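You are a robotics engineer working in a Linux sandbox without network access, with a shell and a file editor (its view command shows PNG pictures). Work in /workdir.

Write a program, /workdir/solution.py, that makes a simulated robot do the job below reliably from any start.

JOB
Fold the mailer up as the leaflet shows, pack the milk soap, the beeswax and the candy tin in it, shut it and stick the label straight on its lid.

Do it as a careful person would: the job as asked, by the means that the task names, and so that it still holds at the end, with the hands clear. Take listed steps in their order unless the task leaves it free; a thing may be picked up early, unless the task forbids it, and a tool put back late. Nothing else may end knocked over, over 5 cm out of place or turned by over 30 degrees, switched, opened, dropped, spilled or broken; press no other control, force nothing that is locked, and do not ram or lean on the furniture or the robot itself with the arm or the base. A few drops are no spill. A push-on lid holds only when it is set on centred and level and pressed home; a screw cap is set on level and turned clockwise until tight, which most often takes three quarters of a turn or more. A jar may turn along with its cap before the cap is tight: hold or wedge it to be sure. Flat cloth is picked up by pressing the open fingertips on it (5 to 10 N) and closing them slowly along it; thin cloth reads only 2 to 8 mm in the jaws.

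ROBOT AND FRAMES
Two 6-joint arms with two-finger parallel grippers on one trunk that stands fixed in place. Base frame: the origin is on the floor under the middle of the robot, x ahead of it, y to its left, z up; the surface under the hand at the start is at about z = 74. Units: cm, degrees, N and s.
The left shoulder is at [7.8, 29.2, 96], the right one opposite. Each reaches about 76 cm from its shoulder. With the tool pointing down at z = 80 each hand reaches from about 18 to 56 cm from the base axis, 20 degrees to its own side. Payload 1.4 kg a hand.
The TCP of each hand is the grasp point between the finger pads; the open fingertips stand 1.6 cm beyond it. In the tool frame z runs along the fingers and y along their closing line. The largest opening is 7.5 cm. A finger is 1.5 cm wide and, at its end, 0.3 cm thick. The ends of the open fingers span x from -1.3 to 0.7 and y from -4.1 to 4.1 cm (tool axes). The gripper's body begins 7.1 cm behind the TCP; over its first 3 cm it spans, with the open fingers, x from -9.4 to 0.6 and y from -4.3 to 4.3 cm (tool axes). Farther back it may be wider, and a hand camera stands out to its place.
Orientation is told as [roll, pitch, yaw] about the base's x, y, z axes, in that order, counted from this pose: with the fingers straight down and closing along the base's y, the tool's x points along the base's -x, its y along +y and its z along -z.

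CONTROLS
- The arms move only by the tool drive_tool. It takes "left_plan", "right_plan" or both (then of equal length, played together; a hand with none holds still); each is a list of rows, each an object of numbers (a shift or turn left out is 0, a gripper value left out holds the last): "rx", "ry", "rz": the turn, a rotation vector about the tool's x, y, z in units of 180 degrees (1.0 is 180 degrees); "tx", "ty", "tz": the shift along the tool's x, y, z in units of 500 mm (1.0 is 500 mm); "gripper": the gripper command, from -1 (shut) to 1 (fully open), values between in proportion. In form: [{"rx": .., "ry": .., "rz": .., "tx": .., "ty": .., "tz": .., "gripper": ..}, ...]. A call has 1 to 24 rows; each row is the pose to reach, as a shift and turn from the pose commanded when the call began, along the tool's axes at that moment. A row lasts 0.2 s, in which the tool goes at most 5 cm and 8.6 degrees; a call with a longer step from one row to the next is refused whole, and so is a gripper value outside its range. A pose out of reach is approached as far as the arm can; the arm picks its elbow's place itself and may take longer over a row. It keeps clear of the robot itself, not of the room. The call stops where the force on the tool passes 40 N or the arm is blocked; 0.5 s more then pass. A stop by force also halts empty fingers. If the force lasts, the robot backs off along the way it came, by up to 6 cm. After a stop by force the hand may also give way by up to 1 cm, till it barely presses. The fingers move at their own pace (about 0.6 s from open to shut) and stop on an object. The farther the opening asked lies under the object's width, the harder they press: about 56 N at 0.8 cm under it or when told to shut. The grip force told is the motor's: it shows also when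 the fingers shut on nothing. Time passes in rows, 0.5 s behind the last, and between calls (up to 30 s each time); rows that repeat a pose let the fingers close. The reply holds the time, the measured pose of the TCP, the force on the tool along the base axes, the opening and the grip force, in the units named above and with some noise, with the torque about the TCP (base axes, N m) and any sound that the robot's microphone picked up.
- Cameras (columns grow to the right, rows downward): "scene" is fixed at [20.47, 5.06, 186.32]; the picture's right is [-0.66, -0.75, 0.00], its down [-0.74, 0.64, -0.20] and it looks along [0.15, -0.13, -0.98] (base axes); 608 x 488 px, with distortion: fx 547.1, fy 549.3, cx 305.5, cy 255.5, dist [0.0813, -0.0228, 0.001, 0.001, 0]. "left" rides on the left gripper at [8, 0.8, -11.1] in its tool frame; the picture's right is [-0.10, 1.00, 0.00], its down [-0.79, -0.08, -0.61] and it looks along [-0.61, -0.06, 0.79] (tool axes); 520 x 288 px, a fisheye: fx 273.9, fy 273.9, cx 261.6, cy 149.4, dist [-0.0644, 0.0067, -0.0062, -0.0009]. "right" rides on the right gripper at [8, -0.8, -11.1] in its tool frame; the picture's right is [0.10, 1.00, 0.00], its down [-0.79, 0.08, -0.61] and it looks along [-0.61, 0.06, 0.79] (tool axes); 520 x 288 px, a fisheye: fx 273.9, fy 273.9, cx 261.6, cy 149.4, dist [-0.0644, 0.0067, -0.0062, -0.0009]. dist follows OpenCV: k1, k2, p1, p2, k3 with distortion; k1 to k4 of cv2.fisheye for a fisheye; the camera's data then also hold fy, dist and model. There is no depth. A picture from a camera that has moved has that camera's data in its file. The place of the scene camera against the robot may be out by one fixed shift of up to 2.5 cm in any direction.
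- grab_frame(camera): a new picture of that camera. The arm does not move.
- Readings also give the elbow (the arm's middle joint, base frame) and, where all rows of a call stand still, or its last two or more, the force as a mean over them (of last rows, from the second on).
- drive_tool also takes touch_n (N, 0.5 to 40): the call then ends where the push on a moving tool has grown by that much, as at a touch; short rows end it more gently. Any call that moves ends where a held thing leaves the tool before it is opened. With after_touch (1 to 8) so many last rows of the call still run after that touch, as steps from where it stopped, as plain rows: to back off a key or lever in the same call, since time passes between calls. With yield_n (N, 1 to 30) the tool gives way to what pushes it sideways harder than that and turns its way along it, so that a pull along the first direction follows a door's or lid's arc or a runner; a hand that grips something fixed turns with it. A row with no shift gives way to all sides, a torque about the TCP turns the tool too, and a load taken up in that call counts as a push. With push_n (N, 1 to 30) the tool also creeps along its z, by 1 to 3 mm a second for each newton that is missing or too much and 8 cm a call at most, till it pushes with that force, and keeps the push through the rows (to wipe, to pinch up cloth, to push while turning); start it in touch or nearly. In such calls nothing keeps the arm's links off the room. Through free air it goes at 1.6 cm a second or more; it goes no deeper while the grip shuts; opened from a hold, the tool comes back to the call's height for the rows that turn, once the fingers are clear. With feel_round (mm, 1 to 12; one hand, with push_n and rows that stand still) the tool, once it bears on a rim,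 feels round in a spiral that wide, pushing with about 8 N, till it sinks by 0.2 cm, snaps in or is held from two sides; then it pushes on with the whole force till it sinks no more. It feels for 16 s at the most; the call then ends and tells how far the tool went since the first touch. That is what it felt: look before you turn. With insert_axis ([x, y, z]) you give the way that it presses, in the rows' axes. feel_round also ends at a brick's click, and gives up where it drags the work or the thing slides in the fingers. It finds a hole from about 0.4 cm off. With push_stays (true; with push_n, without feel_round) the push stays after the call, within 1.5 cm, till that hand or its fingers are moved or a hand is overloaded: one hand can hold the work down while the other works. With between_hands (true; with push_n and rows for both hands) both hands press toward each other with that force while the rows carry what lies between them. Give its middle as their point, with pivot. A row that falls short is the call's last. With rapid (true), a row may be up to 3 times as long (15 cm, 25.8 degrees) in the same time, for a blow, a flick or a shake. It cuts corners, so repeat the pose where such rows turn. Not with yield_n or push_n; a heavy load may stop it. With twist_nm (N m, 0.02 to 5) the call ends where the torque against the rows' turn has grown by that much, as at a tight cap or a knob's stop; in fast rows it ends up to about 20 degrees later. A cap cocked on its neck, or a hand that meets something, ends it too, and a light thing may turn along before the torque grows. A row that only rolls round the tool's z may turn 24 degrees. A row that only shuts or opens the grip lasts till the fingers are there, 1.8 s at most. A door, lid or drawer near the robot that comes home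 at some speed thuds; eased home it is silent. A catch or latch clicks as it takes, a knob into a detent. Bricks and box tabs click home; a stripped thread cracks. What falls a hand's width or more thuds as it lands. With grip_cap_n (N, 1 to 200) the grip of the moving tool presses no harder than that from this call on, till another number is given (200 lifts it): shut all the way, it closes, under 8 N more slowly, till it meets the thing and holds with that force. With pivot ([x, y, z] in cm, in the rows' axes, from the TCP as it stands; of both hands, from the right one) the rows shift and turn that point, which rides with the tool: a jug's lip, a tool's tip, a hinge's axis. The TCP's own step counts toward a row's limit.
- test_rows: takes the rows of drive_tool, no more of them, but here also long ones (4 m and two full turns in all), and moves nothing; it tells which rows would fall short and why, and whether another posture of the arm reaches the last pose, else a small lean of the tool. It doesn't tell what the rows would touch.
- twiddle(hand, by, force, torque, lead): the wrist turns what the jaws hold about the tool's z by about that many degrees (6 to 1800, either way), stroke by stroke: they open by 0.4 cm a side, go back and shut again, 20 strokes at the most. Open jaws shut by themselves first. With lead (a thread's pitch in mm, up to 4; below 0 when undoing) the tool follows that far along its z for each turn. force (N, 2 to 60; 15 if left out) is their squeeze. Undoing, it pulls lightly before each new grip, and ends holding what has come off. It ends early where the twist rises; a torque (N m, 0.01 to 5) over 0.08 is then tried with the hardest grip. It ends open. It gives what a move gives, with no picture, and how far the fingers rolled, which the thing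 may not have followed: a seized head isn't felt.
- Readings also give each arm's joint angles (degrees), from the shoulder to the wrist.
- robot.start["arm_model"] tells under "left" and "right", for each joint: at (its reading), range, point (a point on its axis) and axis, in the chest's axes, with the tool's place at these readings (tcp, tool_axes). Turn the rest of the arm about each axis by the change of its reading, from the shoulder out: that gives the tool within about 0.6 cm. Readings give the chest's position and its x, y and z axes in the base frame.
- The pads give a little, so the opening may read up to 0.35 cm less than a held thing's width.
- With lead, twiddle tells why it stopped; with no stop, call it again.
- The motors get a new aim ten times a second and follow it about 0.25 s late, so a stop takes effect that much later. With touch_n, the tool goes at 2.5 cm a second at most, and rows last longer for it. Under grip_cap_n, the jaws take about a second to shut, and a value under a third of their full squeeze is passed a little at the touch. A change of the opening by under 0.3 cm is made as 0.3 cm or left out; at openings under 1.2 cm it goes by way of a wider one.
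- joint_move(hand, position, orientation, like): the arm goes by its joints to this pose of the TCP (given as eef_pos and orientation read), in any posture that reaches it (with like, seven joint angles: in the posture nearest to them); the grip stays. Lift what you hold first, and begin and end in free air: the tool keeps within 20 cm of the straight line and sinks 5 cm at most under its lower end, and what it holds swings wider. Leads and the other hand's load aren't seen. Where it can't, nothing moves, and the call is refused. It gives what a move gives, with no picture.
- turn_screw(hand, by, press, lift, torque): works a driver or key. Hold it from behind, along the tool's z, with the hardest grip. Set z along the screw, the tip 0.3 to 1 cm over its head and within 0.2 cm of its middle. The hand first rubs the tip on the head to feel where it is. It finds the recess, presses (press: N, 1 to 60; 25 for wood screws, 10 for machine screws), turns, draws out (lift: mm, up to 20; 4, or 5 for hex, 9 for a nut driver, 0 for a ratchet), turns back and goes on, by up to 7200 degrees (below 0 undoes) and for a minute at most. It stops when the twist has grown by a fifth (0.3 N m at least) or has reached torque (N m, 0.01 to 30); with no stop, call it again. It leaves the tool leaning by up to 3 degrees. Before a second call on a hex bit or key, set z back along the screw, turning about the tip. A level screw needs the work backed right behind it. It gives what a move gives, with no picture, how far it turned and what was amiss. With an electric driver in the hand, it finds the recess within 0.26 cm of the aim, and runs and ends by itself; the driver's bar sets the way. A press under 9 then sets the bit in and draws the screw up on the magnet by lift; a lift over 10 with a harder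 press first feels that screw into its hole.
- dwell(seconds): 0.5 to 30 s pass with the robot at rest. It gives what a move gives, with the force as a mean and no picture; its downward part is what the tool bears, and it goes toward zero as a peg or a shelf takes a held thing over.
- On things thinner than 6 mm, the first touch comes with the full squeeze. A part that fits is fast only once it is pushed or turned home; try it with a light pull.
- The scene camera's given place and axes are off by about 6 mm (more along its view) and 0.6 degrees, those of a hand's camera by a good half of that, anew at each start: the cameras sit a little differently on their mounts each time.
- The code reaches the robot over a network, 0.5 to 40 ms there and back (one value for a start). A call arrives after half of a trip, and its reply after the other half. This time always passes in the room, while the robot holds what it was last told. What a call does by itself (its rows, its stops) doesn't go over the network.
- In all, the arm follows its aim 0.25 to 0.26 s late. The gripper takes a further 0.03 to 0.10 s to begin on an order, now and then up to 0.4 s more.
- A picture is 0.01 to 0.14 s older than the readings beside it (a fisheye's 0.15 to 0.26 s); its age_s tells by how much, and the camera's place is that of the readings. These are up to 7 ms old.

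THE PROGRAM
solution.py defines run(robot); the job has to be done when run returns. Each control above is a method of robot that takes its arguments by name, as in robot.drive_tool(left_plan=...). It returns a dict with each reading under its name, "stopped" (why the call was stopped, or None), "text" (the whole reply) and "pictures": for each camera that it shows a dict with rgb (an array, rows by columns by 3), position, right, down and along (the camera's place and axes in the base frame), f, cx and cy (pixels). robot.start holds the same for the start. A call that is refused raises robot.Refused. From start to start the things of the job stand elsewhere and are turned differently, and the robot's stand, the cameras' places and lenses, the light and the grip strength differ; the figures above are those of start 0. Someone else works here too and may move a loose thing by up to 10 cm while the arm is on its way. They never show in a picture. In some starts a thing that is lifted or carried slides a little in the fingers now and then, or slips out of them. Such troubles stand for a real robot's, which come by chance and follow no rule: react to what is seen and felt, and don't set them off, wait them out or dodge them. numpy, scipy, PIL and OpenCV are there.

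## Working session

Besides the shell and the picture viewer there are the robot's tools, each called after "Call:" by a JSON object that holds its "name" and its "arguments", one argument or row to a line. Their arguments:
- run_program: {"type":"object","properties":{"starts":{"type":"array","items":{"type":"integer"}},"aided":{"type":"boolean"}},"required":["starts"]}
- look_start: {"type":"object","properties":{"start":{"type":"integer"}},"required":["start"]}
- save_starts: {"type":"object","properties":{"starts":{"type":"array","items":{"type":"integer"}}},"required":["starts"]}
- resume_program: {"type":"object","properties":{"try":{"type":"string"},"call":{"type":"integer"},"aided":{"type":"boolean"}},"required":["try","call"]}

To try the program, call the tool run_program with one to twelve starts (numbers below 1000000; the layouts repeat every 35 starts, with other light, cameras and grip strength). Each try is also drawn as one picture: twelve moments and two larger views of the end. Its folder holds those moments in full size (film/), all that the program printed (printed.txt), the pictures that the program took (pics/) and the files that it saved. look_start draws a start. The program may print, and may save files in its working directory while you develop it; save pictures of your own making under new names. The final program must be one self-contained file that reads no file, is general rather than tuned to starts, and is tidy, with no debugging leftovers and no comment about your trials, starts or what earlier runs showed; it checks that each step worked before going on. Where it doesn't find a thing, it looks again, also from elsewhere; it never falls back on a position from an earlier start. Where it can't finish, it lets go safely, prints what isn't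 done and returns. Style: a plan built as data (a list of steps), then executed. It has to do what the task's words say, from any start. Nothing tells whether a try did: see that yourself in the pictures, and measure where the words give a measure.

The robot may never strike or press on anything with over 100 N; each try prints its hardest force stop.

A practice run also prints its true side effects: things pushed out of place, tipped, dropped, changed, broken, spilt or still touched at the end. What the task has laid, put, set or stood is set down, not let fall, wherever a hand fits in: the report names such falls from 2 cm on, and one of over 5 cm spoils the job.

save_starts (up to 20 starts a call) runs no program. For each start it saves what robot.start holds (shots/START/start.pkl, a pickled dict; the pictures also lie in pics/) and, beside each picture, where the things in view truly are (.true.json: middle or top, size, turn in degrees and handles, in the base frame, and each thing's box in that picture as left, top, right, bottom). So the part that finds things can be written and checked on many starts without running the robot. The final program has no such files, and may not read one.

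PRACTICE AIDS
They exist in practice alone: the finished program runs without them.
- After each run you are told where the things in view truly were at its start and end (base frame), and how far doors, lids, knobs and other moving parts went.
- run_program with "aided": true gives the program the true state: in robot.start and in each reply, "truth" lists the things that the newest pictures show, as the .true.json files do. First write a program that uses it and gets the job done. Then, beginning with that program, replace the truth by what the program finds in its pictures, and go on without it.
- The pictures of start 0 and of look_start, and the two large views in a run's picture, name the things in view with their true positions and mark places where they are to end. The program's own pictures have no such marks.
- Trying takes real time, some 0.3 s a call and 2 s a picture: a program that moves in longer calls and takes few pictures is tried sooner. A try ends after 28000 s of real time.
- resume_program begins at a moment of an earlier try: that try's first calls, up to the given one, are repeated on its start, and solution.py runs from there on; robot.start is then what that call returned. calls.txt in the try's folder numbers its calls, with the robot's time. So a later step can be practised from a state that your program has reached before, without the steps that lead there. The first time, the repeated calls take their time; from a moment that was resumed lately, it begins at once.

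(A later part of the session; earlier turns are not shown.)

```bash
cd /workdir && cat src/80_job.py
```

```text
# ---------------------------------------------------------------- the job

RESTING, STOWED = 45, 85   # how far an arm swings out: clear of the mailer, or of the whole table
BOX_LEANS = (30, 26, 34, 22, 38)
ANY_LEAN = range(0, 51, 5)
NUDGE = np.array([1.2, 1.2, 5])   # a site that changes by more than this has moved


class Job:
    """What is known of the room, and the actions of the plan. Each action checks its result and
    raises Trouble if it is wanting; called again, it goes on from the state that it finds."""

    def __init__(self, robot):
        self.room = Room()
        self.rig = Rig(robot, self.room.arms)
        self.sights = {hand: [] for hand in HANDS}
        self.holder, self.held_at, self.carried, self.label_hold = None, None, None, None
        self.packed, self.clicked, self.failed_grips = [], [], Counter()
        self.overview, self.loose, self.tries = None, (), 0
        self.upset = self.closing = False

    def angle(self, crease):
        return self.room.angles.get(crease, 0)

    # ------------------------------------------------------------ moving

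    def travel(self, hand, goal):
        start = self.rig.aimed[hand]
        if norm(goal.point - start.point) + norm(turn_between(goal.axes, start.axes)) > 0.5:
            others = self.rig.hulls(OTHER[hand])
            self.rig.follow({hand: find_way(self.room, hand, start, goal, others, self.tries)})

    def park(self, hand, swing=RESTING):
        self.travel(hand, self.room.arms[hand].parked(swing, self.rig.aimed[hand].width))

    def rest(self):
        for hand in HANDS:
            if not (self.holder and self.holder.hand == hand):
                self.park(hand)
                if hand in self.rig.unsure:
                    self.rig.synchronise(hand)

    def play(self, script, site):
        """Play a script that is written in the frame of a site (None: of the room)."""
        for entry in script:
            match entry:
                case Move():
                    self.rig.move(entry, site)
                case Travel(hand, None):
                    self.park(hand)
                case Travel(hand, goal):
                    self.travel(hand, goal if site is None else placed_goal(site, goal))
                case Scoop():
                    self.scoop(entry, site)
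                case Seat(moves) if 'click' not in self.rig.heard:
                    self.play(moves, site)
                case Wait(seconds):
                    self.rig.call('dwell', seconds=seconds)
                case Folded(angles):
                    self.room.place_mailer(self.room.site, {**self.room.angles, **angles})
                case Glance():
                    self.glance()
                case Holding(hand, least, most) if not least <= self.rig.opening(hand) <= most:
                    raise Trouble(f'the {hand} hand is {self.rig.opening(hand)} cm open')

    def scoop(self, entry, site):
        """A finger that has lost the edge is held back by it instead of sliding underneath."""
        for _ in range(5):
            self.play(entry.moves, site)
            lag = self.rig.aimed[entry.hand].point - self.rig.contact(entry.hand)
            if lag @ frame(site)[0] @ entry.ahead < 1.1:
                return
            self.rig.move(entry.undo, site)
        raise Trouble('the finger does not get under the card')

    def hold(self, holder):
        """Change to this hold on the mailer, or to none."""
        if self.holder is not holder:
            if self.holder:
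                self.play(self.holder.leave, self.held_at)
                self.holder = None
            self.rest()
            if holder:
                self.play(holder.take, self.room.site)
                self.holder, self.held_at = holder, self.room.site

    def back_off(self):
        """After trouble: put down what is carried, open the fingers, draw back and park."""
        self.holder, self.upset = None, self.room.site is not None
        actions = self.unload, self.draw_back, self.park, self.rig.synchronise
        for action, hand in product(actions, HANDS):
            try:
                action(hand)
            except MISHAPS as trouble:
                print(f'Backing off the {hand} hand: {trouble}')

    def unload(self, hand):
        if hand == 'left' and self.carried in ITEMS:
            holding, self.carried = held(ITEMS[self.carried]), None
            self.rig.call('dwell', seconds=1)
            if self.rig.opening(hand) > holding.least:
                goal = pushing(self.rig.aimed[hand], ZERO)
                lowered = shifted(goal, UP * (TABLE + 0.9 - goal.point[2]))
                self.rig.move(move(hand, lowered, step=0.8, touch_n=20))

    def draw_back(self, hand):
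        goal = pushing(self.rig.aimed[hand], ZERO)
        if goal.point[2] < TABLE + 22 and not (hand == 'right' and self.carried == 'label'):
            opened = goal._replace(width=min(self.rig.opening(hand) + 1.2, 7.5))
            self.rig.move(move(hand, goal, opened, hold=2))
            self.rig.move(move(hand, shifted(opened, UP - 6 * goal.axes[:, 2]), step=1.5))

    # ------------------------------------------------------------ looking

    def picture(self, camera):
        data, pose, _ = self.rig.frame(camera)
        picture = Picture(data, *pose)
        picture.keep_to_table(self.room)
        return picture

    def look(self, *pictures):
        """Find the mailer and its loose creases anew; if it is not where it was, search for it."""
        room, pictures = self.room, pictures or [self.picture('scene')]
        found = locate_mailer(pictures, room.site, room.angles, self.loose)
        if found[2] > 0.08:
            site = search_mailer(pictures[0], room.site, room.angles)
            found = min(found, locate_mailer(pictures, site, room.angles, self.loose),
                        key=lambda state: state[2])
        if found[2] > 0.25:
            raise Trouble('the mailer does not look as it should')
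        room.place_mailer(*found[:2])

    def glance(self):
        """Someone may have moved the mailer while the arm was on its way."""
        picture = self.picture('scene')
        site, _, doubt = locate_mailer([picture], self.room.site, self.room.angles)
        if max(norm((site - self.room.site) / NUDGE), doubt / 0.25) > 1 + self.tries / 2:
            raise Trouble('the mailer has moved')
        return picture

    def sighted(self, picture, name, around=None):
        """A thing's site in a picture, sought on all the table or only around a place."""
        room, steepness = self.room, unit(picture.position - GRID)[..., 2]
        x, y = GRID[..., 0] - room.near, GRID[..., 1]
        where = (x > 0) & (x < 50) & (y > room.right + 3) & (y < room.left - 3)
        where &= room.off_leaflet(GRID) > 1
        if around is None:
            where &= steepness > 0.45
        else:
            where &= (steepness > 0.25) & (norm(GRID[..., :2] - around[:2]) < 16)
        if name == 'label':
            return find_label(picture, where)
        return find_item(picture, name, where & (norm(GRID[..., :2] - room.site[:2]) > 9))

    def find(self, name, picture):
        """A thing's site from the scene camera's picture, or else from a hand's camera."""
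        room, hand = self.room, 'right' if name == 'label' else 'left'
        aims = [room.items[name]] if name in room.items else []
        aims += [(room.near + x, SIGN[hand] * y) for x, y in product((12, 34, 23), (46, 28, 10))]
        site = self.sighted(picture, name)
        for aim in aims:
            if site is None:
                self.travel(hand, overlook(room, hand, [*aim[:2], TABLE]))
                site = self.sighted(self.picture(hand), name)
        if site is None:
            raise Trouble(f'the {name} is nowhere to be seen')
        return site

    def in_box(self, name, picture):
        """A wall may hide an item from the scene camera; then a hand's camera looks in."""
        room = self.room
        if not shows_in_box(picture, name, room.site) and self.sighted(picture, name) is None:
            self.travel('left', overlook(room, 'left', frame(room.site)[1]))
            picture = self.picture('left')
        return shows_in_box(picture, name, room.site)

    def take_stock(self):
        """Find the mailer and the items anew, on the table or in the box."""
        if 'lid' in self.loose:
            self.look_at_lid()
        else:
            self.park('left', STOWED + 20 * (self.tries % 2))
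            picture = self.picture('scene')
            self.look(picture)
            if len(self.clicked) == 2 and not self.closing:
                self.packed = [name for name in ITEMS if self.in_box(name, picture)]
            self.room.items = {name: self.find(name, picture)
                               for name in ITEMS if name not in self.packed}
        self.upset = False

    def survey(self):
        room, rig = self.room, self.rig
        for hand in HANDS:
            rig.synchronise(hand)
        for hand in sorted(HANDS, key=lambda hand: -SIGN[hand] * rig.aimed[hand].point[1]):
            self.park(hand, STOWED + (0, 20, -20)[self.tries % 3])
        data = rig.frame('scene')[0]
        picture = Picture(data, *camera_pose(data))
        find_table(picture, room)
        picture.keep_to_table(room)
        site, rig.scene_pose, agreeing = seat_scene_camera(picture, find_blank(picture)[0])
        if agreeing < 80:
            raise Trouble('the blank is not to be seen')
        room.place_mailer(site, FLAT)
        picture = self.overview = Picture(data, *rig.scene_pose)
        find_table(picture, room)
        find_leaflet(picture, room, site)
        room.label = self.find('label', picture)
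        room.items = {name: self.find(name, picture) for name in ITEMS}

    def calibrate(self, views):
        """Learn how each arm's readings are off from its camera's views of the flat blank."""
        for hand, arm in self.room.arms.items():
            site, sights, fresh = self.room.site, self.sights[hand], []
            for goal in choose_views(self.room, hand, at_site(site, 5 * X[None])[0],
                                     views + min(self.tries, 3), [sight.q for sight in sights]):
                self.travel(hand, goal)
                fresh.append(sight_of_blank(*self.rig.frame(hand), self.room))
            self.park(hand)
            self.look()
            if norm((self.room.site - site) / [0.5, 0.5, 1.5]) > 1:
                raise Trouble('the blank has moved')
            sights += filter(None, fresh)
            if len(sights) < 3 or calibrate(arm, sights) < 0.7 * len(sights):
                sights.clear()
                raise Trouble(f'the views of the {hand} hand do not agree')
            self.rig.adopt(hand, self.rig.sent[hand])

    # ------------------------------------------------------------ folding

    def grips(self):
        """The named grips in which the mailer can be moved as it now is, and their approaches."""
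        if self.room.angles:
            return {hand: partial(by_front_wall, hand) for hand in HANDS}, [(2.6,)]
        return {(k, spin): partial(in_notches, self.room.arms, notches, spin)
                for k, notches in enumerate(NOTCH_PAIRS) for spin in (60, -30)}, NOTCH_APPROACH

    def bring(self, facing, scripts):
        """Take the mailer to where the hands can play these scripts, and clear the items away."""
        room, rows = self.room, [row for script in scripts for row in moments(script)]
        if self.angle('lid') > 20:
            return
        self.loose = ('back',) if room.angles else ()
        for attempt in range(7):
            slack = min(room.slack(rows, room.site).min(), room.mailer_slack(room.site[None])[0])
            if slack >= 0.4:
                return self.clear_way(rows, [room.site], [])
            grips, approaches = self.grips()
            names, grips = zip(*grips.items())
            routes = Routes(room, grips, approaches, [self.failed_grips[name] for name in names])
            target, best = choose_site(room, rows, facing, routes)
            if best < -1.2 - 0.3 * self.tries:
                raise Trouble('there is no room for the next folds')
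            if slack >= min(best - 0.5, 0.3 - 0.1 * attempt):
                return self.clear_way(rows, [room.site], [])
            legs = routes.legs(target)
            self.clear_way(rows, np.concatenate([sites for _, sites in legs]),
                           [pair for k, sites in legs for pair in grips[k](sites).items()])
            k, sites = legs[0]
            self.shift(names[k], grips[k], sites)
        raise Trouble('the mailer does not get to its place')

    def shift(self, name, grip, sites):
        """Take the mailer through the sites in one grip, and see where it has got to."""
        room = self.room
        self.failed_grips[name] += 1
        if room.angles:
            self.hold(WALL_HOLD[name])
            self.play(carry(name, sites), None)
            self.held_at = sites[-1]
        else:
            self.rest()
            self.play(slide_blank(grip, sites), None)
        self.failed_grips[name] -= 1
        room.place_mailer(sites[-1], room.angles)
        self.rest()
        self.look()
        if self.holder and norm((room.site - self.held_at) / NUDGE) > 1:
            self.hold(None)

    def fold(self, holder, script, least):
        """Play a script under a hold, unless its creases already stand at their `least` angles.
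        Of each pair of these the first is demanded at the first try, the second later on."""
        def wanting(which):
            return [name for name, angles in least.items() if self.angle(name) < angles[which]]

        if not wanting(0):
            return
        if self.tries and holder and holder is not BASE_HOLD:
            self.bring(0, [holder.take + holder.bear + script])
        self.hold(holder)
        if holder and not self.rig.aimed[holder.hand].force.any():
            self.play(holder.bear, self.held_at)
        self.loose = tuple(dict.fromkeys(['back', *least]))
        self.play(script, self.room.site)
        self.rest()
        self.look()
        for name in wanting(min(self.tries, 1)):
            raise Trouble(f'the {name} stands at only {self.angle(name):.0f} degrees')

    def crease(self, holder, write, wall, least):
        self.fold(holder, write(self.angle(wall)), {wall: least})

    def roll(self, holder, hand):
        script = roll_side_wall(hand, curled=hand + ' top' in self.room.angles)
        self.fold(holder, script, {hand + ' outer': (66, 66)})

    def click(self, hand):
        """Press a rolled wall till its tabs are heard to click home."""
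        if hand in self.clicked:
            return
        self.hold(None)
        self.look()
        self.play((reseat_tabs(hand) if self.tries else []) + click_side_wall(hand), self.room.site)
        self.rest()
        self.loose = ('back', hand + ' outer')
        self.look()
        if self.angle(hand + ' outer') < 62:
            self.rig.heard = ''
        if 'click' not in self.rig.heard:
            raise Trouble(f'the {hand} wall did not click')
        self.room.place_mailer(self.room.site, {**self.room.angles, **side_folded(hand)})
        self.clicked.append(hand)
        self.rig.heard = ''

    # ------------------------------------------------------------ the items

    def clear_way(self, rows, sites, tracks):
        """Move the items that lie where the mailer or the hands will pass, or behind the mailer."""
        room = self.room
        for hand in HANDS:
            goals = stack([row[hand] for row in rows if hand in row])
            tracks = [*tracks, (hand, placed_goal(sites[-1], goals))]
        card = at_site(sites, surface_points(room.angles, 3.0)).reshape(-1, 3)
        behind = GRID[::4, ::4][GRID[::4, ::4, 1] < sites[-1][1] + 14]
        busy = KDTree(np.r_[trodden(room, tracks), card[card[:, 2] < TABLE + 3], behind][:, :2])

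        def helps(name):
            now = busy.query(room.items[name][:2])[0]
            if now >= ITEMS[name].length / 2 + 1.5:
                return False
            return now + 2 < busy.query(choose_parking(room, name, 30, busy, self.overview)[:2])[0]

        for _ in range(len(room.items) + 2):
            names = list(filter(helps, room.items))
            if names:
                self.hold(None)
                easiest = min(names, key=lambda name: not choose_grip(room, name, ANY_LEAN))
                self.relocate(easiest, busy)

    def take(self, name, site, lean):
        """Pick up an item, checking its place from just above it."""
        item = ITEMS[name]
        self.play([Travel('left', item_grip(item, lean, 8))], site)
        seen = self.sighted(self.picture('left'), name, site)
        if seen is None and self.tries % 3 < 2:
            raise Trouble(f'the {name} is not where it was')
        change = site_change(site, site if seen is None else seen)
        change[2] *= item.length != item.width
        if norm(change / [3, 3, 25]) > 1:
            self.room.items[name] = seen
            raise Trouble(f'the {name} has moved')
        self.carried = name
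        del self.room.items[name]
        self.play(pick_up(item, lean, min(15 + 5 * self.tries, 30)), site + change)

    def relocate(self, name, busy):
        """Put an item where it is out of the way and easy to take; a far one is drawn nearer."""
        room = self.room
        grip = choose_grip(room, name, ANY_LEAN)
        if grip:
            parking = choose_parking(room, name, grip[1], busy, self.overview)
            self.take(name, *grip)
            self.play(set_down(ITEMS[name], grip[1]), parking)
            self.carried, room.items[name] = None, parking
        else:
            site, script = choose_rake(room, name)
            self.play(script, site)
        self.take_stock()

    def pack(self, name):
        room = self.room
        if name in self.packed:
            return
        self.hold(None)
        self.rest()
        for _ in range(3):
            grip = choose_grip(room, name, BOX_LEANS)
            if grip:
                break
            self.relocate(name, room.surroundings())
        else:
            raise Trouble(f'the {name} is out of reach')
        self.take(name, *grip)
        self.play(put_in(ITEMS[name], grip[1]), room.site)
        self.carried = None
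        self.take_stock()
        if name not in self.packed:
            raise Trouble(f'the {name} is not in the box')

    # ------------------------------------------------------------ the lid

    def look_at_lid(self):
        """From above alone, the angles of the lid and of its flap cannot be told apart."""
        self.rest()
        rim = frame(self.room.site)[1] + 7 * UP
        self.travel('right', overlook(self.room, 'right', rim, 90, 55, 36))
        side_view = self.picture('right')
        self.park('right')
        self.look(self.picture('scene'), side_view)

    def wings_inside(self):
        """A low lid hides the wings that are inside, and spreads those that are not."""
        lid, wing = self.angle('lid'), min(self.angle(hand + ' wing') for hand in HANDS)
        return lid > 30 and wing > np.interp(lid, [40, 60, 80], [74, 50, 30])

    def flap_inside(self):
        x, _, z = on_panel('tuck', self.room.angles, *PANELS['tuck'].outline[0])
        return x > -WALL_X - np.interp(self.angle('lid'), [65, 80], [1, 3]) and z < LID_TOP - 1

    def closing_script(self):
        """The script that shuts the lid from the state that it is in."""
        lid, tuck = self.room.angles.get('lid', -4), np.clip(self.angle('tuck'), 0, 90)
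        if not self.wings_inside():
            most = 56 if lid < 25 else 92
            twisted = {hand: min(self.angle(hand + ' wing'), most) for hand in HANDS}
            return fold_wings(lid, tuck, twisted) + fold_tuck(tuck) + lower_flap() + press_lid()
        if not self.flap_inside():
            return reach_flap(min(lid, 44), tuck) + fold_tuck(tuck) + lower_flap() + press_lid()
        return [Travel('right', shifted(on_lid(60), 2 * UP)), Glance(), *press_lid()]

    def shut(self):
        self.hold(None)
        self.closing, self.loose = True, ('lid', 'tuck', 'left wing', 'right wing')
        if self.angle('lid') > 47 and not (self.wings_inside() and self.flap_inside()):
            self.play(raise_lid(self.room.angles), self.room.site)
            self.look_at_lid()
        self.play(self.closing_script(), self.room.site)
        self.look_at_lid()
        if not (self.wings_inside() and self.flap_inside()):
            raise Trouble('the wings and the flap are not all inside the box')
        if self.angle('lid') < max(80 - 4 * self.tries, 72):
            raise Trouble(f'the lid stands at only {self.angle("lid"):.0f} degrees')
        self.loose = ()
        self.room.place_mailer(self.room.site, SHUT_BOX)
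        self.look()

    # ------------------------------------------------------------ the label

    def labelled(self):
        """With both hands away: how the label lies on the lid, or None."""
        self.rest()
        picture = self.picture('scene')
        self.look(picture)
        return fit_label(picture, self.room.site, np.eye(3), LID_TOP * UP)

    def fetch_label(self):
        room = self.room
        if self.carried or self.label_hold and self.labelled() is not None:
            return
        self.park('right', STOWED)
        room.label = self.find('label', self.picture('scene'))
        hold, pitch, pull = choose_peeling(room, self.failed_grips)
        approach, *pinching, drawing_off = peel_label(hold, pitch, pull)
        self.failed_grips[hold, pitch] += 1
        self.play([approach], room.label)
        seen = self.sighted(self.picture('scene'), 'label')
        if seen is not None and norm(site_change(room.label, seen)[:2]) > 1.2 + 2 * self.tries:
            self.failed_grips[hold, pitch] -= 1
            raise Trouble('the label has moved')
        self.play(pinching, room.label)
        self.carried, self.label_hold = 'label', hold
        self.play([drawing_off], room.label)

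    def lay_label(self):
        """Hold the label over the lid, see how it sits in the fingers and lay it to suit."""
        room = self.room
        if not self.carried:
            return
        pitch = choose_laying(room, self.label_hold)[0]
        approach, *laying = lay_label(self.label_hold, pitch)
        self.play([approach], room.site)
        change = fit_label(self.glance(), room.site, *label_over_lid(pitch, 3)[1:])
        self.carried = None
        if change is None:
            raise Trouble('the label is not in the fingers')
        site = room.site - change[2] * UP
        self.play(laying, site - frame(site)[0] @ (change * [0.8, 1, 0]))
        if self.labelled() is None:
            self.carried = 'label'
            raise Trouble('the label has not stayed on the lid')

    def press_label(self):
        self.play(press_label(), self.room.site)
        change = self.labelled()
        if change is None:
            raise Trouble('the label is not on the lid')
        print(f'The label lies {norm(change[:2]):.1f} cm off the middle of the lid, '
              f'turned by {abs(change[2]):.0f} degrees.')


# ---------------------------------------------------------------- the plan

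# `action` is a method of Job; after a failure the plan goes on from so many steps `back`.
Step = namedtuple('Step', 'name action arguments back', defaults=((), 0))
TRIES, PATIENCE = 6, 2000   # tries of one step; seconds after which no step is tried again

BASE_HOLD = base_hold()
WALL_HOLD = {hand: wall_hold(hand) for hand in HANDS}
END_WALLS = [lift_front_wall(), BASE_HOLD.bear + lift_back_wall() + fold_back_wall(),
             fold_front_wall(), WALL_HOLD['left'].take]
CLOSING = [fold_wings(-4, 0, dict.fromkeys(HANDS, 0)) + fold_tuck(0) + lower_flap() + press_lid(),
           lay_label(LabelHold(0, -1), 30) + press_label()]


def side_steps(hand, back_wall_free):
    """The steps for one side. The back wall gives way until the first side holds it."""
    holder = WALL_HOLD[OTHER[hand]]
    ears, back, lift, roll = scripts = [write(hand) for write in (
        fold_ears, right_back_wall, lift_side_wall, roll_side_wall)]

    def upright(least):
        step = Step('stand the back wall upright', Job.fold, (holder, back, {'back': least}))
        return [step] if back_wall_free else []

    before, after = upright((78, 72)), upright((84, 78))
    return [
        Step(f'place the mailer for its {hand} side', Job.bring,
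             (0, [sum(scripts, holder.take + holder.bear), click_side_wall(hand)])),
        *before,
        Step(f'fold the {hand} ears in', Job.fold,
             (holder, ears, {hand + ' front ear': (45, -90), hand + ' back ear': (62, 50)}),
             len(before)),
        *after,
        Step(f'lift the {hand} wall', Job.fold, (holder, lift, {hand + ' outer': (25, 20)})),
        Step(f'roll the {hand} wall over the ears', Job.roll, (holder, hand), 1 + len(after)),
        Step(f'click the {hand} wall home', Job.click, (hand,), 1)]


PLAN = [
    Step('find the blank, the items and the label', Job.survey),
    Step('calibrate the arms', Job.calibrate, (4,)),
    Step('turn the blank across the table', Job.bring, (90, END_WALLS)),
    Step('calibrate the arms again', Job.calibrate, (5,)),
    Step('lift the front wall', Job.fold, (None, lift_front_wall(), {'front': (12, 10)})),
    Step('lift the back wall', Job.fold, (BASE_HOLD, lift_back_wall(), {'back': (30, 25)})),
    Step('fold the back wall up', Job.crease, (BASE_HOLD, fold_back_wall, 'back', (75, 70))),
    Step('fold the front wall up', Job.crease, (None, fold_front_wall, 'front', (72, 65))),
    *side_steps('right', back_wall_free=True),
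    *side_steps('left', back_wall_free=False),
    Step('place the box for packing', Job.bring, (0, CLOSING)),
    *[Step(f'pack the {name}', Job.pack, (name,)) for name in ITEMS],
    Step('place the box for closing', Job.bring, (0, CLOSING)),
    Step('shut the lid with its wings and its flap inside', Job.shut, back=1),
    Step('peel the label off', Job.fetch_label),
    Step('lay the label on the lid', Job.lay_label, back=1),
    Step('press the label down', Job.press_label)]


def run(robot):
    job, failures, index = Job(robot), Counter(), 0
    while index < len(PLAN):
        step, job.tries = PLAN[index], failures[index]
        try:
            if job.upset:
                job.take_stock()
            step.action(job, *step.arguments)
            index += 1
        except MISHAPS as trouble:
            print(f'Trouble in "{step.name}": {trouble}')
            job.back_off()
            failures[index] += 1
            if failures[index] >= TRIES or job.rig.reply['time'] > PATIENCE:
                print('Not done:', '; '.join(step.name for step in PLAN[index:]))
                return
            index -= step.back
    print('The mailer is folded, packed, shut and labelled.')
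```

View /workdir/runs/062_start40/film.png

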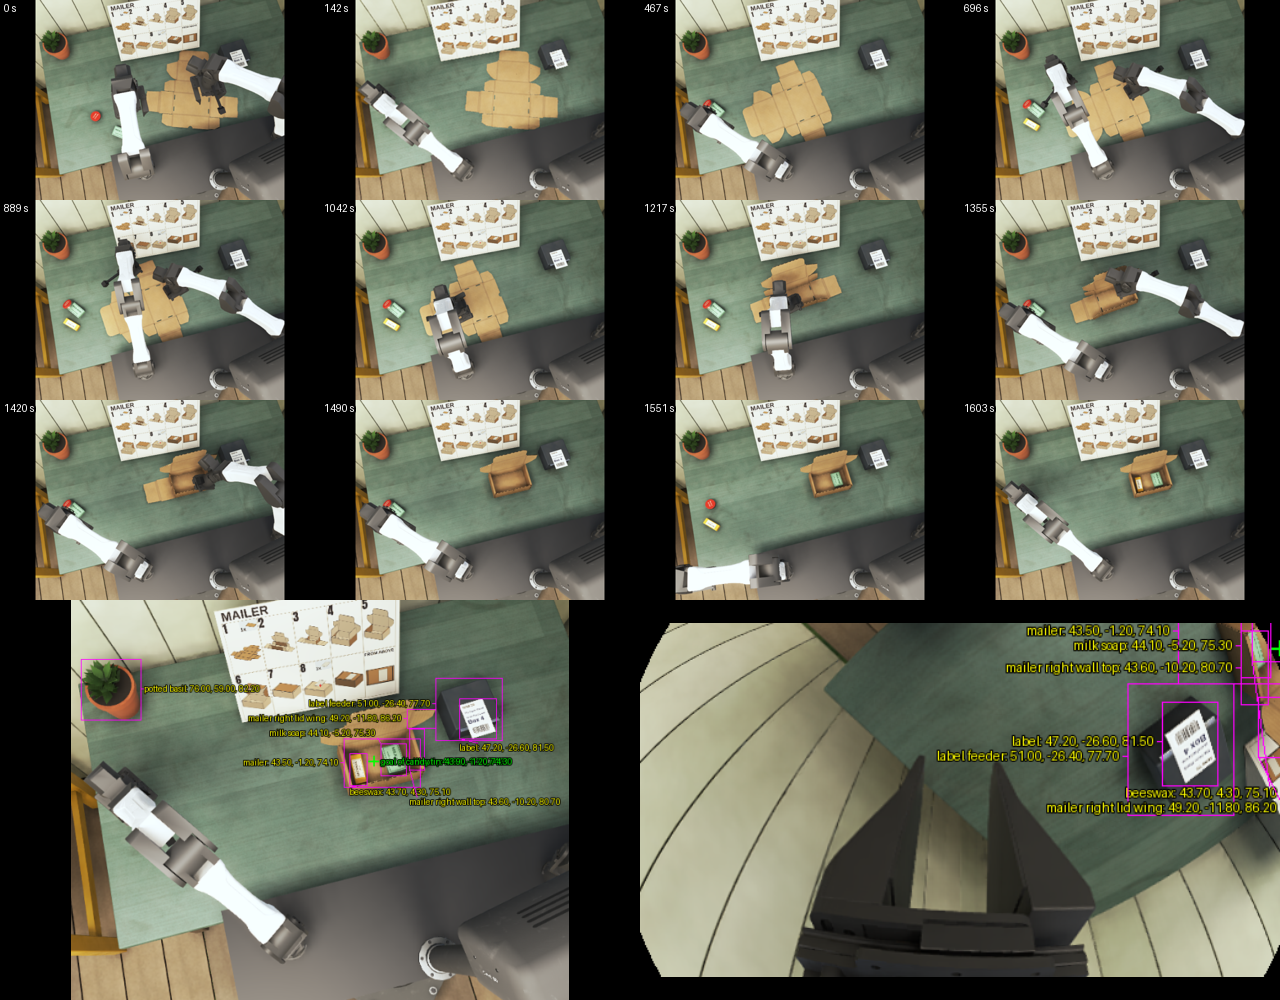

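View /workdir/runs/062_start48/film.png

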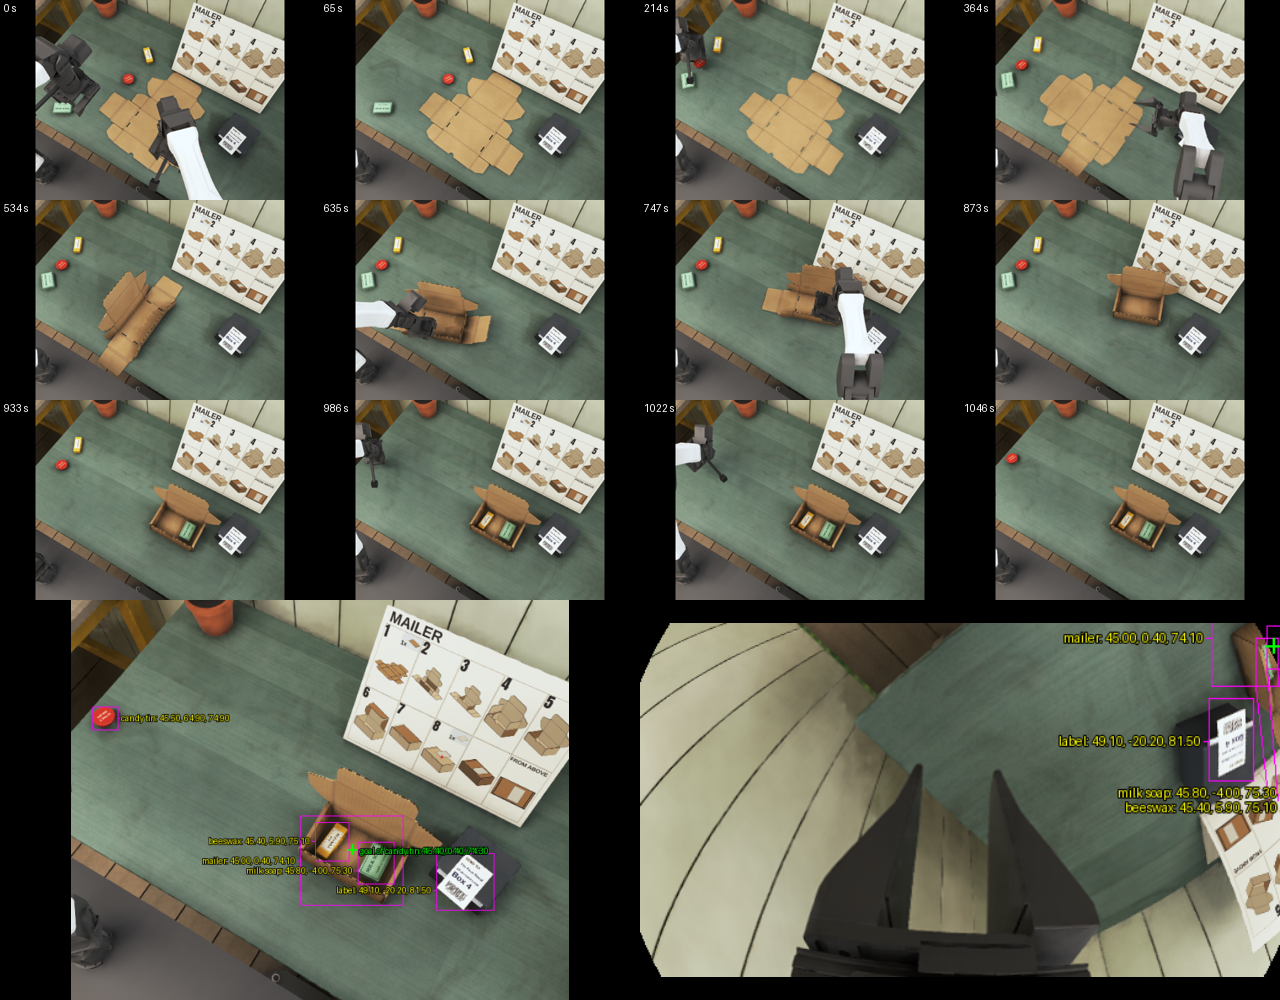

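```bash
cd /workdir && cat tools/tv.py; grep -n -E "STEP|SITE|TROUBLE|LOOK" runs/062_start40/trace.txt | cut -c1-170 | head -90
```

```text
# compact trace viewer: tv.py RUNDIR from_regex nlines [occurrence]
import sys,re
L=open('/workdir/runs/%s/trace.txt'%sys.argv[1]).read().splitlines()
occ=int(sys.argv[4]) if len(sys.argv)>4 else 0
i=[k for k,l in enumerate(L) if re.search(sys.argv[2],l)][occ]
last={}; lastM=''
for l in L[i:i+int(sys.argv[3])]:
    m=re.search(r'M\[([^\]]*)\] t(\S+)(.*)$',l)
    if m:
        rest=m.group(3); extra=''
        k=re.search(r'(milk soap|beeswax|candy tin|label) inM.*',rest)
        if k: extra=k.group(0); rest=rest[:k.start()]
        a=dict(re.findall(r'(\w+) (-?\d+)',rest)); ch=['%s %s'%(k,a.get(k,'0')) for k in sorted({*a,*last}) if abs(int(a.get(k,0))-int(last.get(k,0)))>=1]
        M=' '.join(m.group(1).split())+' t'+m.group(2); last=a
        l=l[:m.start()]+(M if M!=lastM else '')+' '+' '.join(ch)+' '+extra; lastM=M
    l=re.sub(r'\[ +','[',l); l=re.sub(r' +\]',']',l); l=re.sub(r'\.(?=[ \]])','',l); l=re.sub(r' +',' ',l).replace('-0 ','0 ').replace('0.','.') if False else re.sub(r' +',' ',l)
    if 'travel' in l and l.rstrip().endswith('|'): continue
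    print(l.strip())
1:   0 #0 STEP 0 find the blank, the items and the label
8:  10 #5 STEP 1 calibrate the arms
14:  34 #19  LOOK [ 30.8  -0.2 -18.4]  | d [-1.7 -0.9 -0.4] M[ 32.5   0.7 -18. ] t0 
21:  58 #33  LOOK [ 30.8  -0.2 -18.5]  | d [-1.7 -0.9 -0.5] M[ 32.5   0.7 -18. ] t0 
23:  58 #33 STEP 2 turn the blank across the table
24:  58 #33  SITE [36. 14. 96.] 0.16
36:  97 #46  LOOK [ 30.8  -0.2 -18.4]  | d [-1.7 -0.9 -0.4] M[ 32.5   0.7 -18. ] t0 
51: 120 #59  LOOK [ 30.8  -0.2 -18.4]  | d [-1.7 -0.9 -0.4] M[ 32.5   0.7 -18. ] t0 
68: 151 #75  LOOK [ 30.8  -0.2 -18.4]  | d [-1.7 -0.9 -0.4] M[ 32.5   0.7 -18. ] t0 
83: 178 #88  LOOK [25.9  0.2 17.9]  | d [-1.7 -0.9 -0.1] M[27.6  1.1 18. ] t0 
84: 178 #88  SITE [36. 14. 96.] 0.16
94: 227 #100  LOOK [34.1 -0.3 53.8]  | d [-1.7 -0.9 -0.2] M[35.8  0.6 54. ] t0 
95: 227 #100  SITE [36. 14. 96.] 0.16
105: 280 #115  LOOK [35.  14.2 98.6]  | d [-1.7 -1.  -0.4] M[36.7 15.2 99. ] t0 
106: 280 #115  SITE [36. 14. 96.] 0.16
116: 324 #128  LOOK [35.4 14.9 99.6]  | d [-1.7 -0.9 -0.4] M[ 37.1  15.8 100. ] t0 
117: 324 #128  SITE [36. 14. 96.] 0.16
127: 371 #141  LOOK [35.3 14.4 98.4]  | d [-1.7 -1.   0.4] M[37.  15.4 98. ] t0 
128: 371 #141  SITE [36. 14. 96.] 0.16
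138: 420 #154  LOOK [35.3 14.4 97.9]  | d [-1.7 -1.  -0.1] M[37.  15.4 98. ] t0 
139: 420 #154  SITE [36. 14. 96.] 0.16
149: 467 #167  LOOK [35.3 14.4 97.8]  | d [-1.8 -1.  -0.2] M[37.1 15.4 98. ] t0 
150: 467 #167 TROUBLE the mailer does not get to its place | M[37.1 15.4 98. ] t0 
152: 472 #172  LOOK [35.3 14.4 97.8]  | d [-1.8 -1.  -0.2] M[37.1 15.4 98. ] t0 
158: 480 #176 STEP 2 turn the blank across the table
159: 480 #176  SITE [36. 14. 96.] 0.16
171: 534 #191  LOOK [35.4 15.1 98. ]  | d [-1.7 -1.   0. ] M[37.1 16.1 98. ] t0 
172: 534 #191  SITE [36. 14. 96.] 0.16
182: 580 #204  LOOK [35.4 15.2 97.7]  | d [-1.8 -1.  -0.3] M[37.2 16.2 98. ] t0 
183: 580 #204  SITE [36. 14. 96.] 0.16
193: 623 #217  LOOK [35.3 14.3 97.3]  | d [-1.8 -1.   0.3] M[37.1 15.3 97. ] t0 
194: 623 #217  SITE [36. 14. 96.] 0.16
204: 669 #230  LOOK [35.4 15.2 97.9]  | d [-1.7 -1.  -0.1] M[37.1 16.2 98. ] t0 
205: 669 #230  SITE [36. 14. 96.] 0.16
215: 714 #243  LOOK [35.5 15.3 97.6]  | d [-1.7 -0.9 -0.4] M[37.2 16.2 98. ] t0 
216: 714 #243  SITE [36. 16. 96.] 0.18
226: 760 #256  LOOK [35.5 15.5 96.9]  | d [-1.7 -1.  -0.1] M[37.2 16.5 97. ] t0 
227: 760 #256  SITE [36. 16. 96.] 0.18
237: 807 #269  LOOK [35.5 15.5 96.7]  | d [-1.7 -1.  -0.3] M[37.2 16.5 97. ] t0 
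238: 807 #269 TROUBLE the mailer does not get to its place | M[37.2 16.5 97. ] t0 
240: 811 #274  LOOK [35.5 15.5 96.7]  | d [-1.7 -1.  -0.3] M[37.2 16.5 97. ] t0 
244: 811 #274 STEP 2 turn the blank across the table
245: 811 #274  SITE [36. 16. 96.] 0.18
257: 860 #289  LOOK [35.5 15.6 96.6]  | d [-1.8 -1.  -0.4] M[37.3 16.6 97. ] t0 
258: 860 #289  SITE [36. 16. 96.] 0.18
268: 907 #302  LOOK [35.6 15.7 96.3]  | d [-1.7 -0.9  0.3] M[37.3 16.6 96. ] t0 
269: 907 #302  SITE [36. 16. 96.] 0.18
279: 955 #315  LOOK [35.7 15.8 96.2]  | d [-1.7 -0.9  0.2] M[37.4 16.7 96. ] t0 
280: 955 #315  SITE [36. 16. 96.] 0.18
281: 955 #315 STEP 3 calibrate the arms again
288:1004 #333  LOOK [35.7 15.8 96.2]  | d [-1.7 -0.9  0.2] M[37.4 16.7 96. ] t0 
296:1035 #351  LOOK [35.7 15.8 96.2]  | d [-1.7 -0.9  0.2] M[37.4 16.7 96. ] t0 
298:1035 #351 STEP 4 lift the front wall
316:1083 #371  LOOK [35.8 15.8 96.2] front 19 | d [-1.7 -0.9  0.2] M[37.5 16.7 96. ] t0 front 24
317:1083 #371 STEP 5 lift the back wall
329:1118 #385  LOOK [35.8 15.8 96.3] back 51 | d [-1.7 -0.9  0.3] M[37.5 16.7 96. ] t0 back 50 front 18
330:1118 #385 STEP 6 fold the back wall up
339:1144 #395  LOOK [35.7 15.8 96.3] back 84 | d [-1.8 -0.9  0.3] M[37.5 16.7 96. ] t0 back 84 front 18 Lbe -11 Rbe -11
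340:1144 #395 STEP 7 fold the front wall up
357:1197 #414  LOOK [35.7 15.8 96.2] back 80 front 85 | d [-1.7 -0.9  0.2] M[37.4 16.7 96. ] t0 back 80 front 85 Lbe -11 Lfe -8 Rbe -11 Rfe -8
358:1197 #414 STEP 8 place the mailer for its right side
359:1197 #414  SITE [38. 16.  6.] 1.0
364:1217 #421  LOOK [38.  16.3  6. ] back 78 | d [-1.7 -1.   0. ] M[39.7 17.3  6. ] t0 back 79 front 90 Lbe -11 Lfe -8 Rbe -11 Rfe -8
365:1217 #421 STEP 9 stand the back wall upright
366:1217 #421 STEP 10 fold the right ears in
377:1250 #433  LOOK [38.  16.3  5.9] back 67 Rbe 82 Rfe 85 | d [-1.7 -1.  -0.1] M[39.7 17.3  6. ] t0 back 67 front 90 Lbe -11 Lfe -8 Rbe 84 Rfe 90
378:1250 #433 STEP 11 stand the back wall upright
384:1265 #439  LOOK [38.  16.3  5.8] back 86 | d [-1.7 -1.  -0.2] M[39.7 17.3  6. ] t0 back 85 front 90 Lbe -11 Lfe -8 Rbe 84 Rfe 90
385:1265 #439 STEP 12 lift the right wall
395:1292 #449  LOOK [38.  16.4  6. ] back 85 Ro 45 | d [-1.7 -0.9 -0. ] M[39.7 17.3  6. ] t0 back 84 front 90 Lbe -11 Lfe -8 Rbe 84 Rfe 90 Ro 44
396:1292 #449 STEP 13 roll the right wall over the ears
419:1337 #471  LOOK [37.9 16.4  6.1] back 88 Ro 89 | d [-1.8 -0.9  0.1] M[39.7 17.3  6. ] t0 back 88 front 90 Lbe -11 Lfe -8 Rbe 90 Rfe 90 Ri 99 Ro 90 Rt 80
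420:1337 #471 STEP 14 click the right wall home
425:1347 #476  LOOK [37.9 16.3  6.1] back 88 Ro 90 | d [-1.8 -1.   0.1] M[39.7 17.3  6. ] t0 back 88 front 90 Lbe -11 Lfe -8 Rbe 90 Rfe 90 Ri 99 Ro 90 Rt 80
432:1369 #486  LOOK [37.9 16.3  6.1] back 88 Ro 90 | d [-1.8 -1.   0.1] M[39.7 17.3  6. ] t0 back 88 front 90 Lbe -11 Lfe -8 Rbe 90 Rfe 90 Ri 92 Ro 90 Rt 88
433:1369 #486 STEP 15 place the mailer for its left side
434:1369 #486  SITE [42. -2.  0.] 1.0
439:1386 #493  LOOK [41.8 -1.9  0. ] back 88 | d [-1.7 -0.9  0. ] M[43.5 -1.   0. ] t0 back 88 front 90 Lbe -11 Lfe -8 Rbe 90 Rfe 90 Ri 92 Ro 90 Rt 88
440:1386 #493 STEP 16 fold the left ears in
451:1420 #506  LOOK [41.7 -1.8  0.3] back 89 Lbe 85 Lfe 85 | d [-1.8 -0.9  0.3] M[43.5 -0.9  0. ] t0 back 88 front 90 Lbe 89 Lfe 91 Rbe 90 Rfe 90 Ri 92 Ro 90 Rt 88
452:1420 #506 STEP 17 lift the left wall
462:1443 #516  LOOK [41.7 -1.9  0.3] back 89 Lo 45 | d [-1.8 -0.9  0.3] M[43.5 -1.   0. ] t0 back 88 front 90 Lbe 89 Lfe 91 Lo 44 Rbe 90 Rfe 90 Ri 92 Ro 90 Rt 88
463:1443 #516 STEP 18 roll the left wall over the ears
483:1480 #535  LOOK [41.7 -1.8 -0.1] back 90 Lo 87 | d [-1.8 -0.8 -0.1] M[43.5 -1.   0. ] t0 back 89 front 90 Lbe 90 Lfe 90 Li 99 Lo 90 Lt 80 Rbe 90 Rfe 90 Ri 92 Ro 90 Rt
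484:1480 #535 STEP 19 click the left wall home
489:1490 #540  LOOK [41.7 -1.9  0. ] back 90 Lo 84 | d [-1.8 -0.9  0. ] M[43.5 -1.   0. ] t0 back 89 front 90 Lbe 90 Lfe 90 Li 99 Lo 90 Lt 80 Rbe 90 Rfe 90 Ri 92 Ro 90 Rt
496:1510 #550  LOOK [41.7 -1.9  0.1] back 90 Lo 84 | d [-1.8 -0.9  0.1] M[43.5 -1.   0. ] t0 back 89 front 90 Lbe 90 Lfe 90 Li 91 Lo 90 Lt 89 Rbe 90 Rfe 90 Ri 92 Ro 90 Rt
497:1510 #550 STEP 20 place the box for packing
498:1510 #550  SITE [44. -2.  0.] 0.76
499:1510 #550 STEP 21 pack the milk soap
```

```bash
cd /workdir && awk '/STEP 23/{f=1} f' runs/062_start48/trace.txt | cut -c1-230 | head -90
```

```text
 971 #413 STEP 23 pack the candy tin
 973 #414    travel l [21.6 45.6 99. ] | M[45.   0.4  0. ] t0 
 976 #415    travel l [41.2 56.2 81.7] | M[45.   0.4  0. ] t0 
 977 #417  SEEN candy tin left [44.9 59.4 -4. ] d [-0.1  0.3  7. ]
 978 #418    l [-0.1 58.5  3. ] err[-0.1  0.1 -0.2] F[-2 -2  2] w7.35 g0 | M[45.   0.4  0. ] t0  candy tin inM [ 0.5 64.5  0.9] yaw -15 tilt 0
 979 #419    l [ 0.9 59.3  0.8] err[-0.   0.2 -0.1] F[-3 -2  1] w7.35 g0 | M[45.   0.4  0. ] t0  candy tin inM [ 0.5 64.5  0.9] yaw -15 tilt 0
 986 #420    l [ 0.9 59.3  0.8] err[0.3 0.4 0. ] F[ 0 -1  1] w0.0 g24 | M[45.   0.4  0. ] t0  candy tin inM [ 0.5 64.5  0.9] yaw -15 tilt 0
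 986 #420 TROUBLE the left hand is 0.0 cm open | M[45.   0.4  0. ] t0 
 989 #423    l [ 0.9 59.3  0.8] err[0.2 0.3 0. ] F[-1 -2  0] w1.2 g0 | M[45.   0.4  0. ] t0  
 990 #424    l [-1.4 57.3  7. ] err[ 0.3 -0.2 -0.1] F[ 2  2 -2] w1.2 g0 | M[45.   0.4  0. ] t0  
 993 #425    travel l [21.6 45.6 99. ] | M[45.   0.4  0. ] t0 
 997 #428    travel l [ 0.3 51.3 99. ] | M[45.   0.4  0. ] t0 
 997 #429  LOOK [44.3  0.1  0.2] back 89 | d [-0.7 -0.3  0.2] M[45.   0.4  0. ] t0 
 997 #429  SEEN candy tin scene [44.7 64.5 24.5] d [-0.8 -0.4 39.5]
 997 #429  SEEN candy tin scene [44.7 64.5 24.5] d [-0.8 -0.4 39.5]
 997 #429 STEP 23 pack the candy tin
1000 #430    travel l [21.6 45.6 99. ] | M[45.   0.4  0. ] t0 
1001 #431    travel r [ 21.6 -45.6  99. ] | M[45.   0.4  0. ] t0 
1004 #432    travel l [44.1 58.4 79.9] | M[45.   0.4  0. ] t0 
1005 #434 TROUBLE the table is not in view | M[45.   0.4  0. ] t0 
1007 #436    l [ 0.  58.3  5.9] err[ 0.1 -0.   0.2] F[-1  0  1] w7.29 g0 | M[45.   0.4  0. ] t0  
1008 #437    l [-0.4 53.7 10.8] err[-0.2 -0.1 -0.5] F[ 0  0 -1] w7.29 g0 | M[45.   0.4  0. ] t0  
1011 #438    travel l [21.6 45.6 99. ] | M[45.   0.4  0. ] t0 
1014 #441    travel l [ 7.9 51.9 99. ] | M[45.   0.4  0. ] t0 
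1014 #442  LOOK [44.3  0.1  0.3] back 89 | d [-0.7 -0.3  0.3] M[45.   0.4  0. ] t0 
1014 #442  SEEN candy tin scene [44.7 64.5 24.5] d [-0.8 -0.4 39.5]
1014 #442  SEEN candy tin scene [44.7 64.5 24.5] d [-0.8 -0.4 39.5]
1014 #442 STEP 23 pack the candy tin
1016 #443    travel l [21.6 45.6 99. ] | M[45.   0.4  0. ] t0 
1017 #444    travel r [ 21.6 -45.6  99. ] | M[45.   0.4  0. ] t0 
1020 #445    travel l [44.1 58.4 79.9] | M[45.   0.4  0. ] t0 
1022 #447 TROUBLE the table is not in view | M[45.   0.4  0. ] t0 
1023 #449    l [ 0.1 58.3  5.9] err[-0.1  0.1  0.3] F[-2  0  2] w7.29 g0 | M[45.   0.4  0. ] t0  
1024 #450    l [-0.4 53.7 10.8] err[-0.2 -0.  -0.3] F[ 1  0 -1] w7.29 g0 | M[45.   0.4  0. ] t0  
1027 #451    travel l [21.6 45.6 99. ] | M[45.   0.4  0. ] t0 
1031 #454    travel l [ 0.3 51.3 99. ] | M[45.   0.4  0. ] t0 
1031 #455  LOOK [44.3  0.2  0.2] back 89 | d [-0.7 -0.2  0.2] M[45.   0.4  0. ] t0 
1031 #455  SEEN candy tin scene [44.7 64.5 24.5] d [-0.8 -0.4 39.5]
1031 #455  SEEN candy tin scene [44.7 64.5 24.5] d [-0.8 -0.4 39.5]
1031 #455 STEP 23 pack the candy tin
1034 #456    travel l [21.6 45.6 99. ] | M[45.   0.4  0. ] t0 
1035 #457    travel r [ 21.6 -45.6  99. ] | M[45.   0.4  0. ] t0 
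1038 #458    travel l [44.1 58.4 79.9] | M[45.   0.4  0. ] t0 
1039 #460 TROUBLE the table is not in view | M[45.   0.4  0. ] t0 
1040 #462    l [ 0.  58.2  5.9] err[ 0.2 -0.  -0. ] F[-3  0  0] w7.29 g0 | M[45.   0.4  0. ] t0  
1042 #463    l [-0.4 53.7 10.8] err[-0.1  0.  -0.2] F[ 1  0 -1] w7.29 g0 | M[45.   0.4  0. ] t0  
1045 #464    travel l [21.6 45.6 99. ] | M[45.   0.4  0. ] t0 
1046 #466 END M[45.   0.4  0. ] t0  milk soap inM [ 0.8 -4.4  1.3] yaw 2 tilt 0 beeswax inM [0.4 5.5 1.1] yaw -6 tilt 0 candy tin inM [ 0.5 64.5  0.9] yaw -15 tilt 0 label inM [  4.1 -20.6   7.5] yaw -13 tilt 0
```

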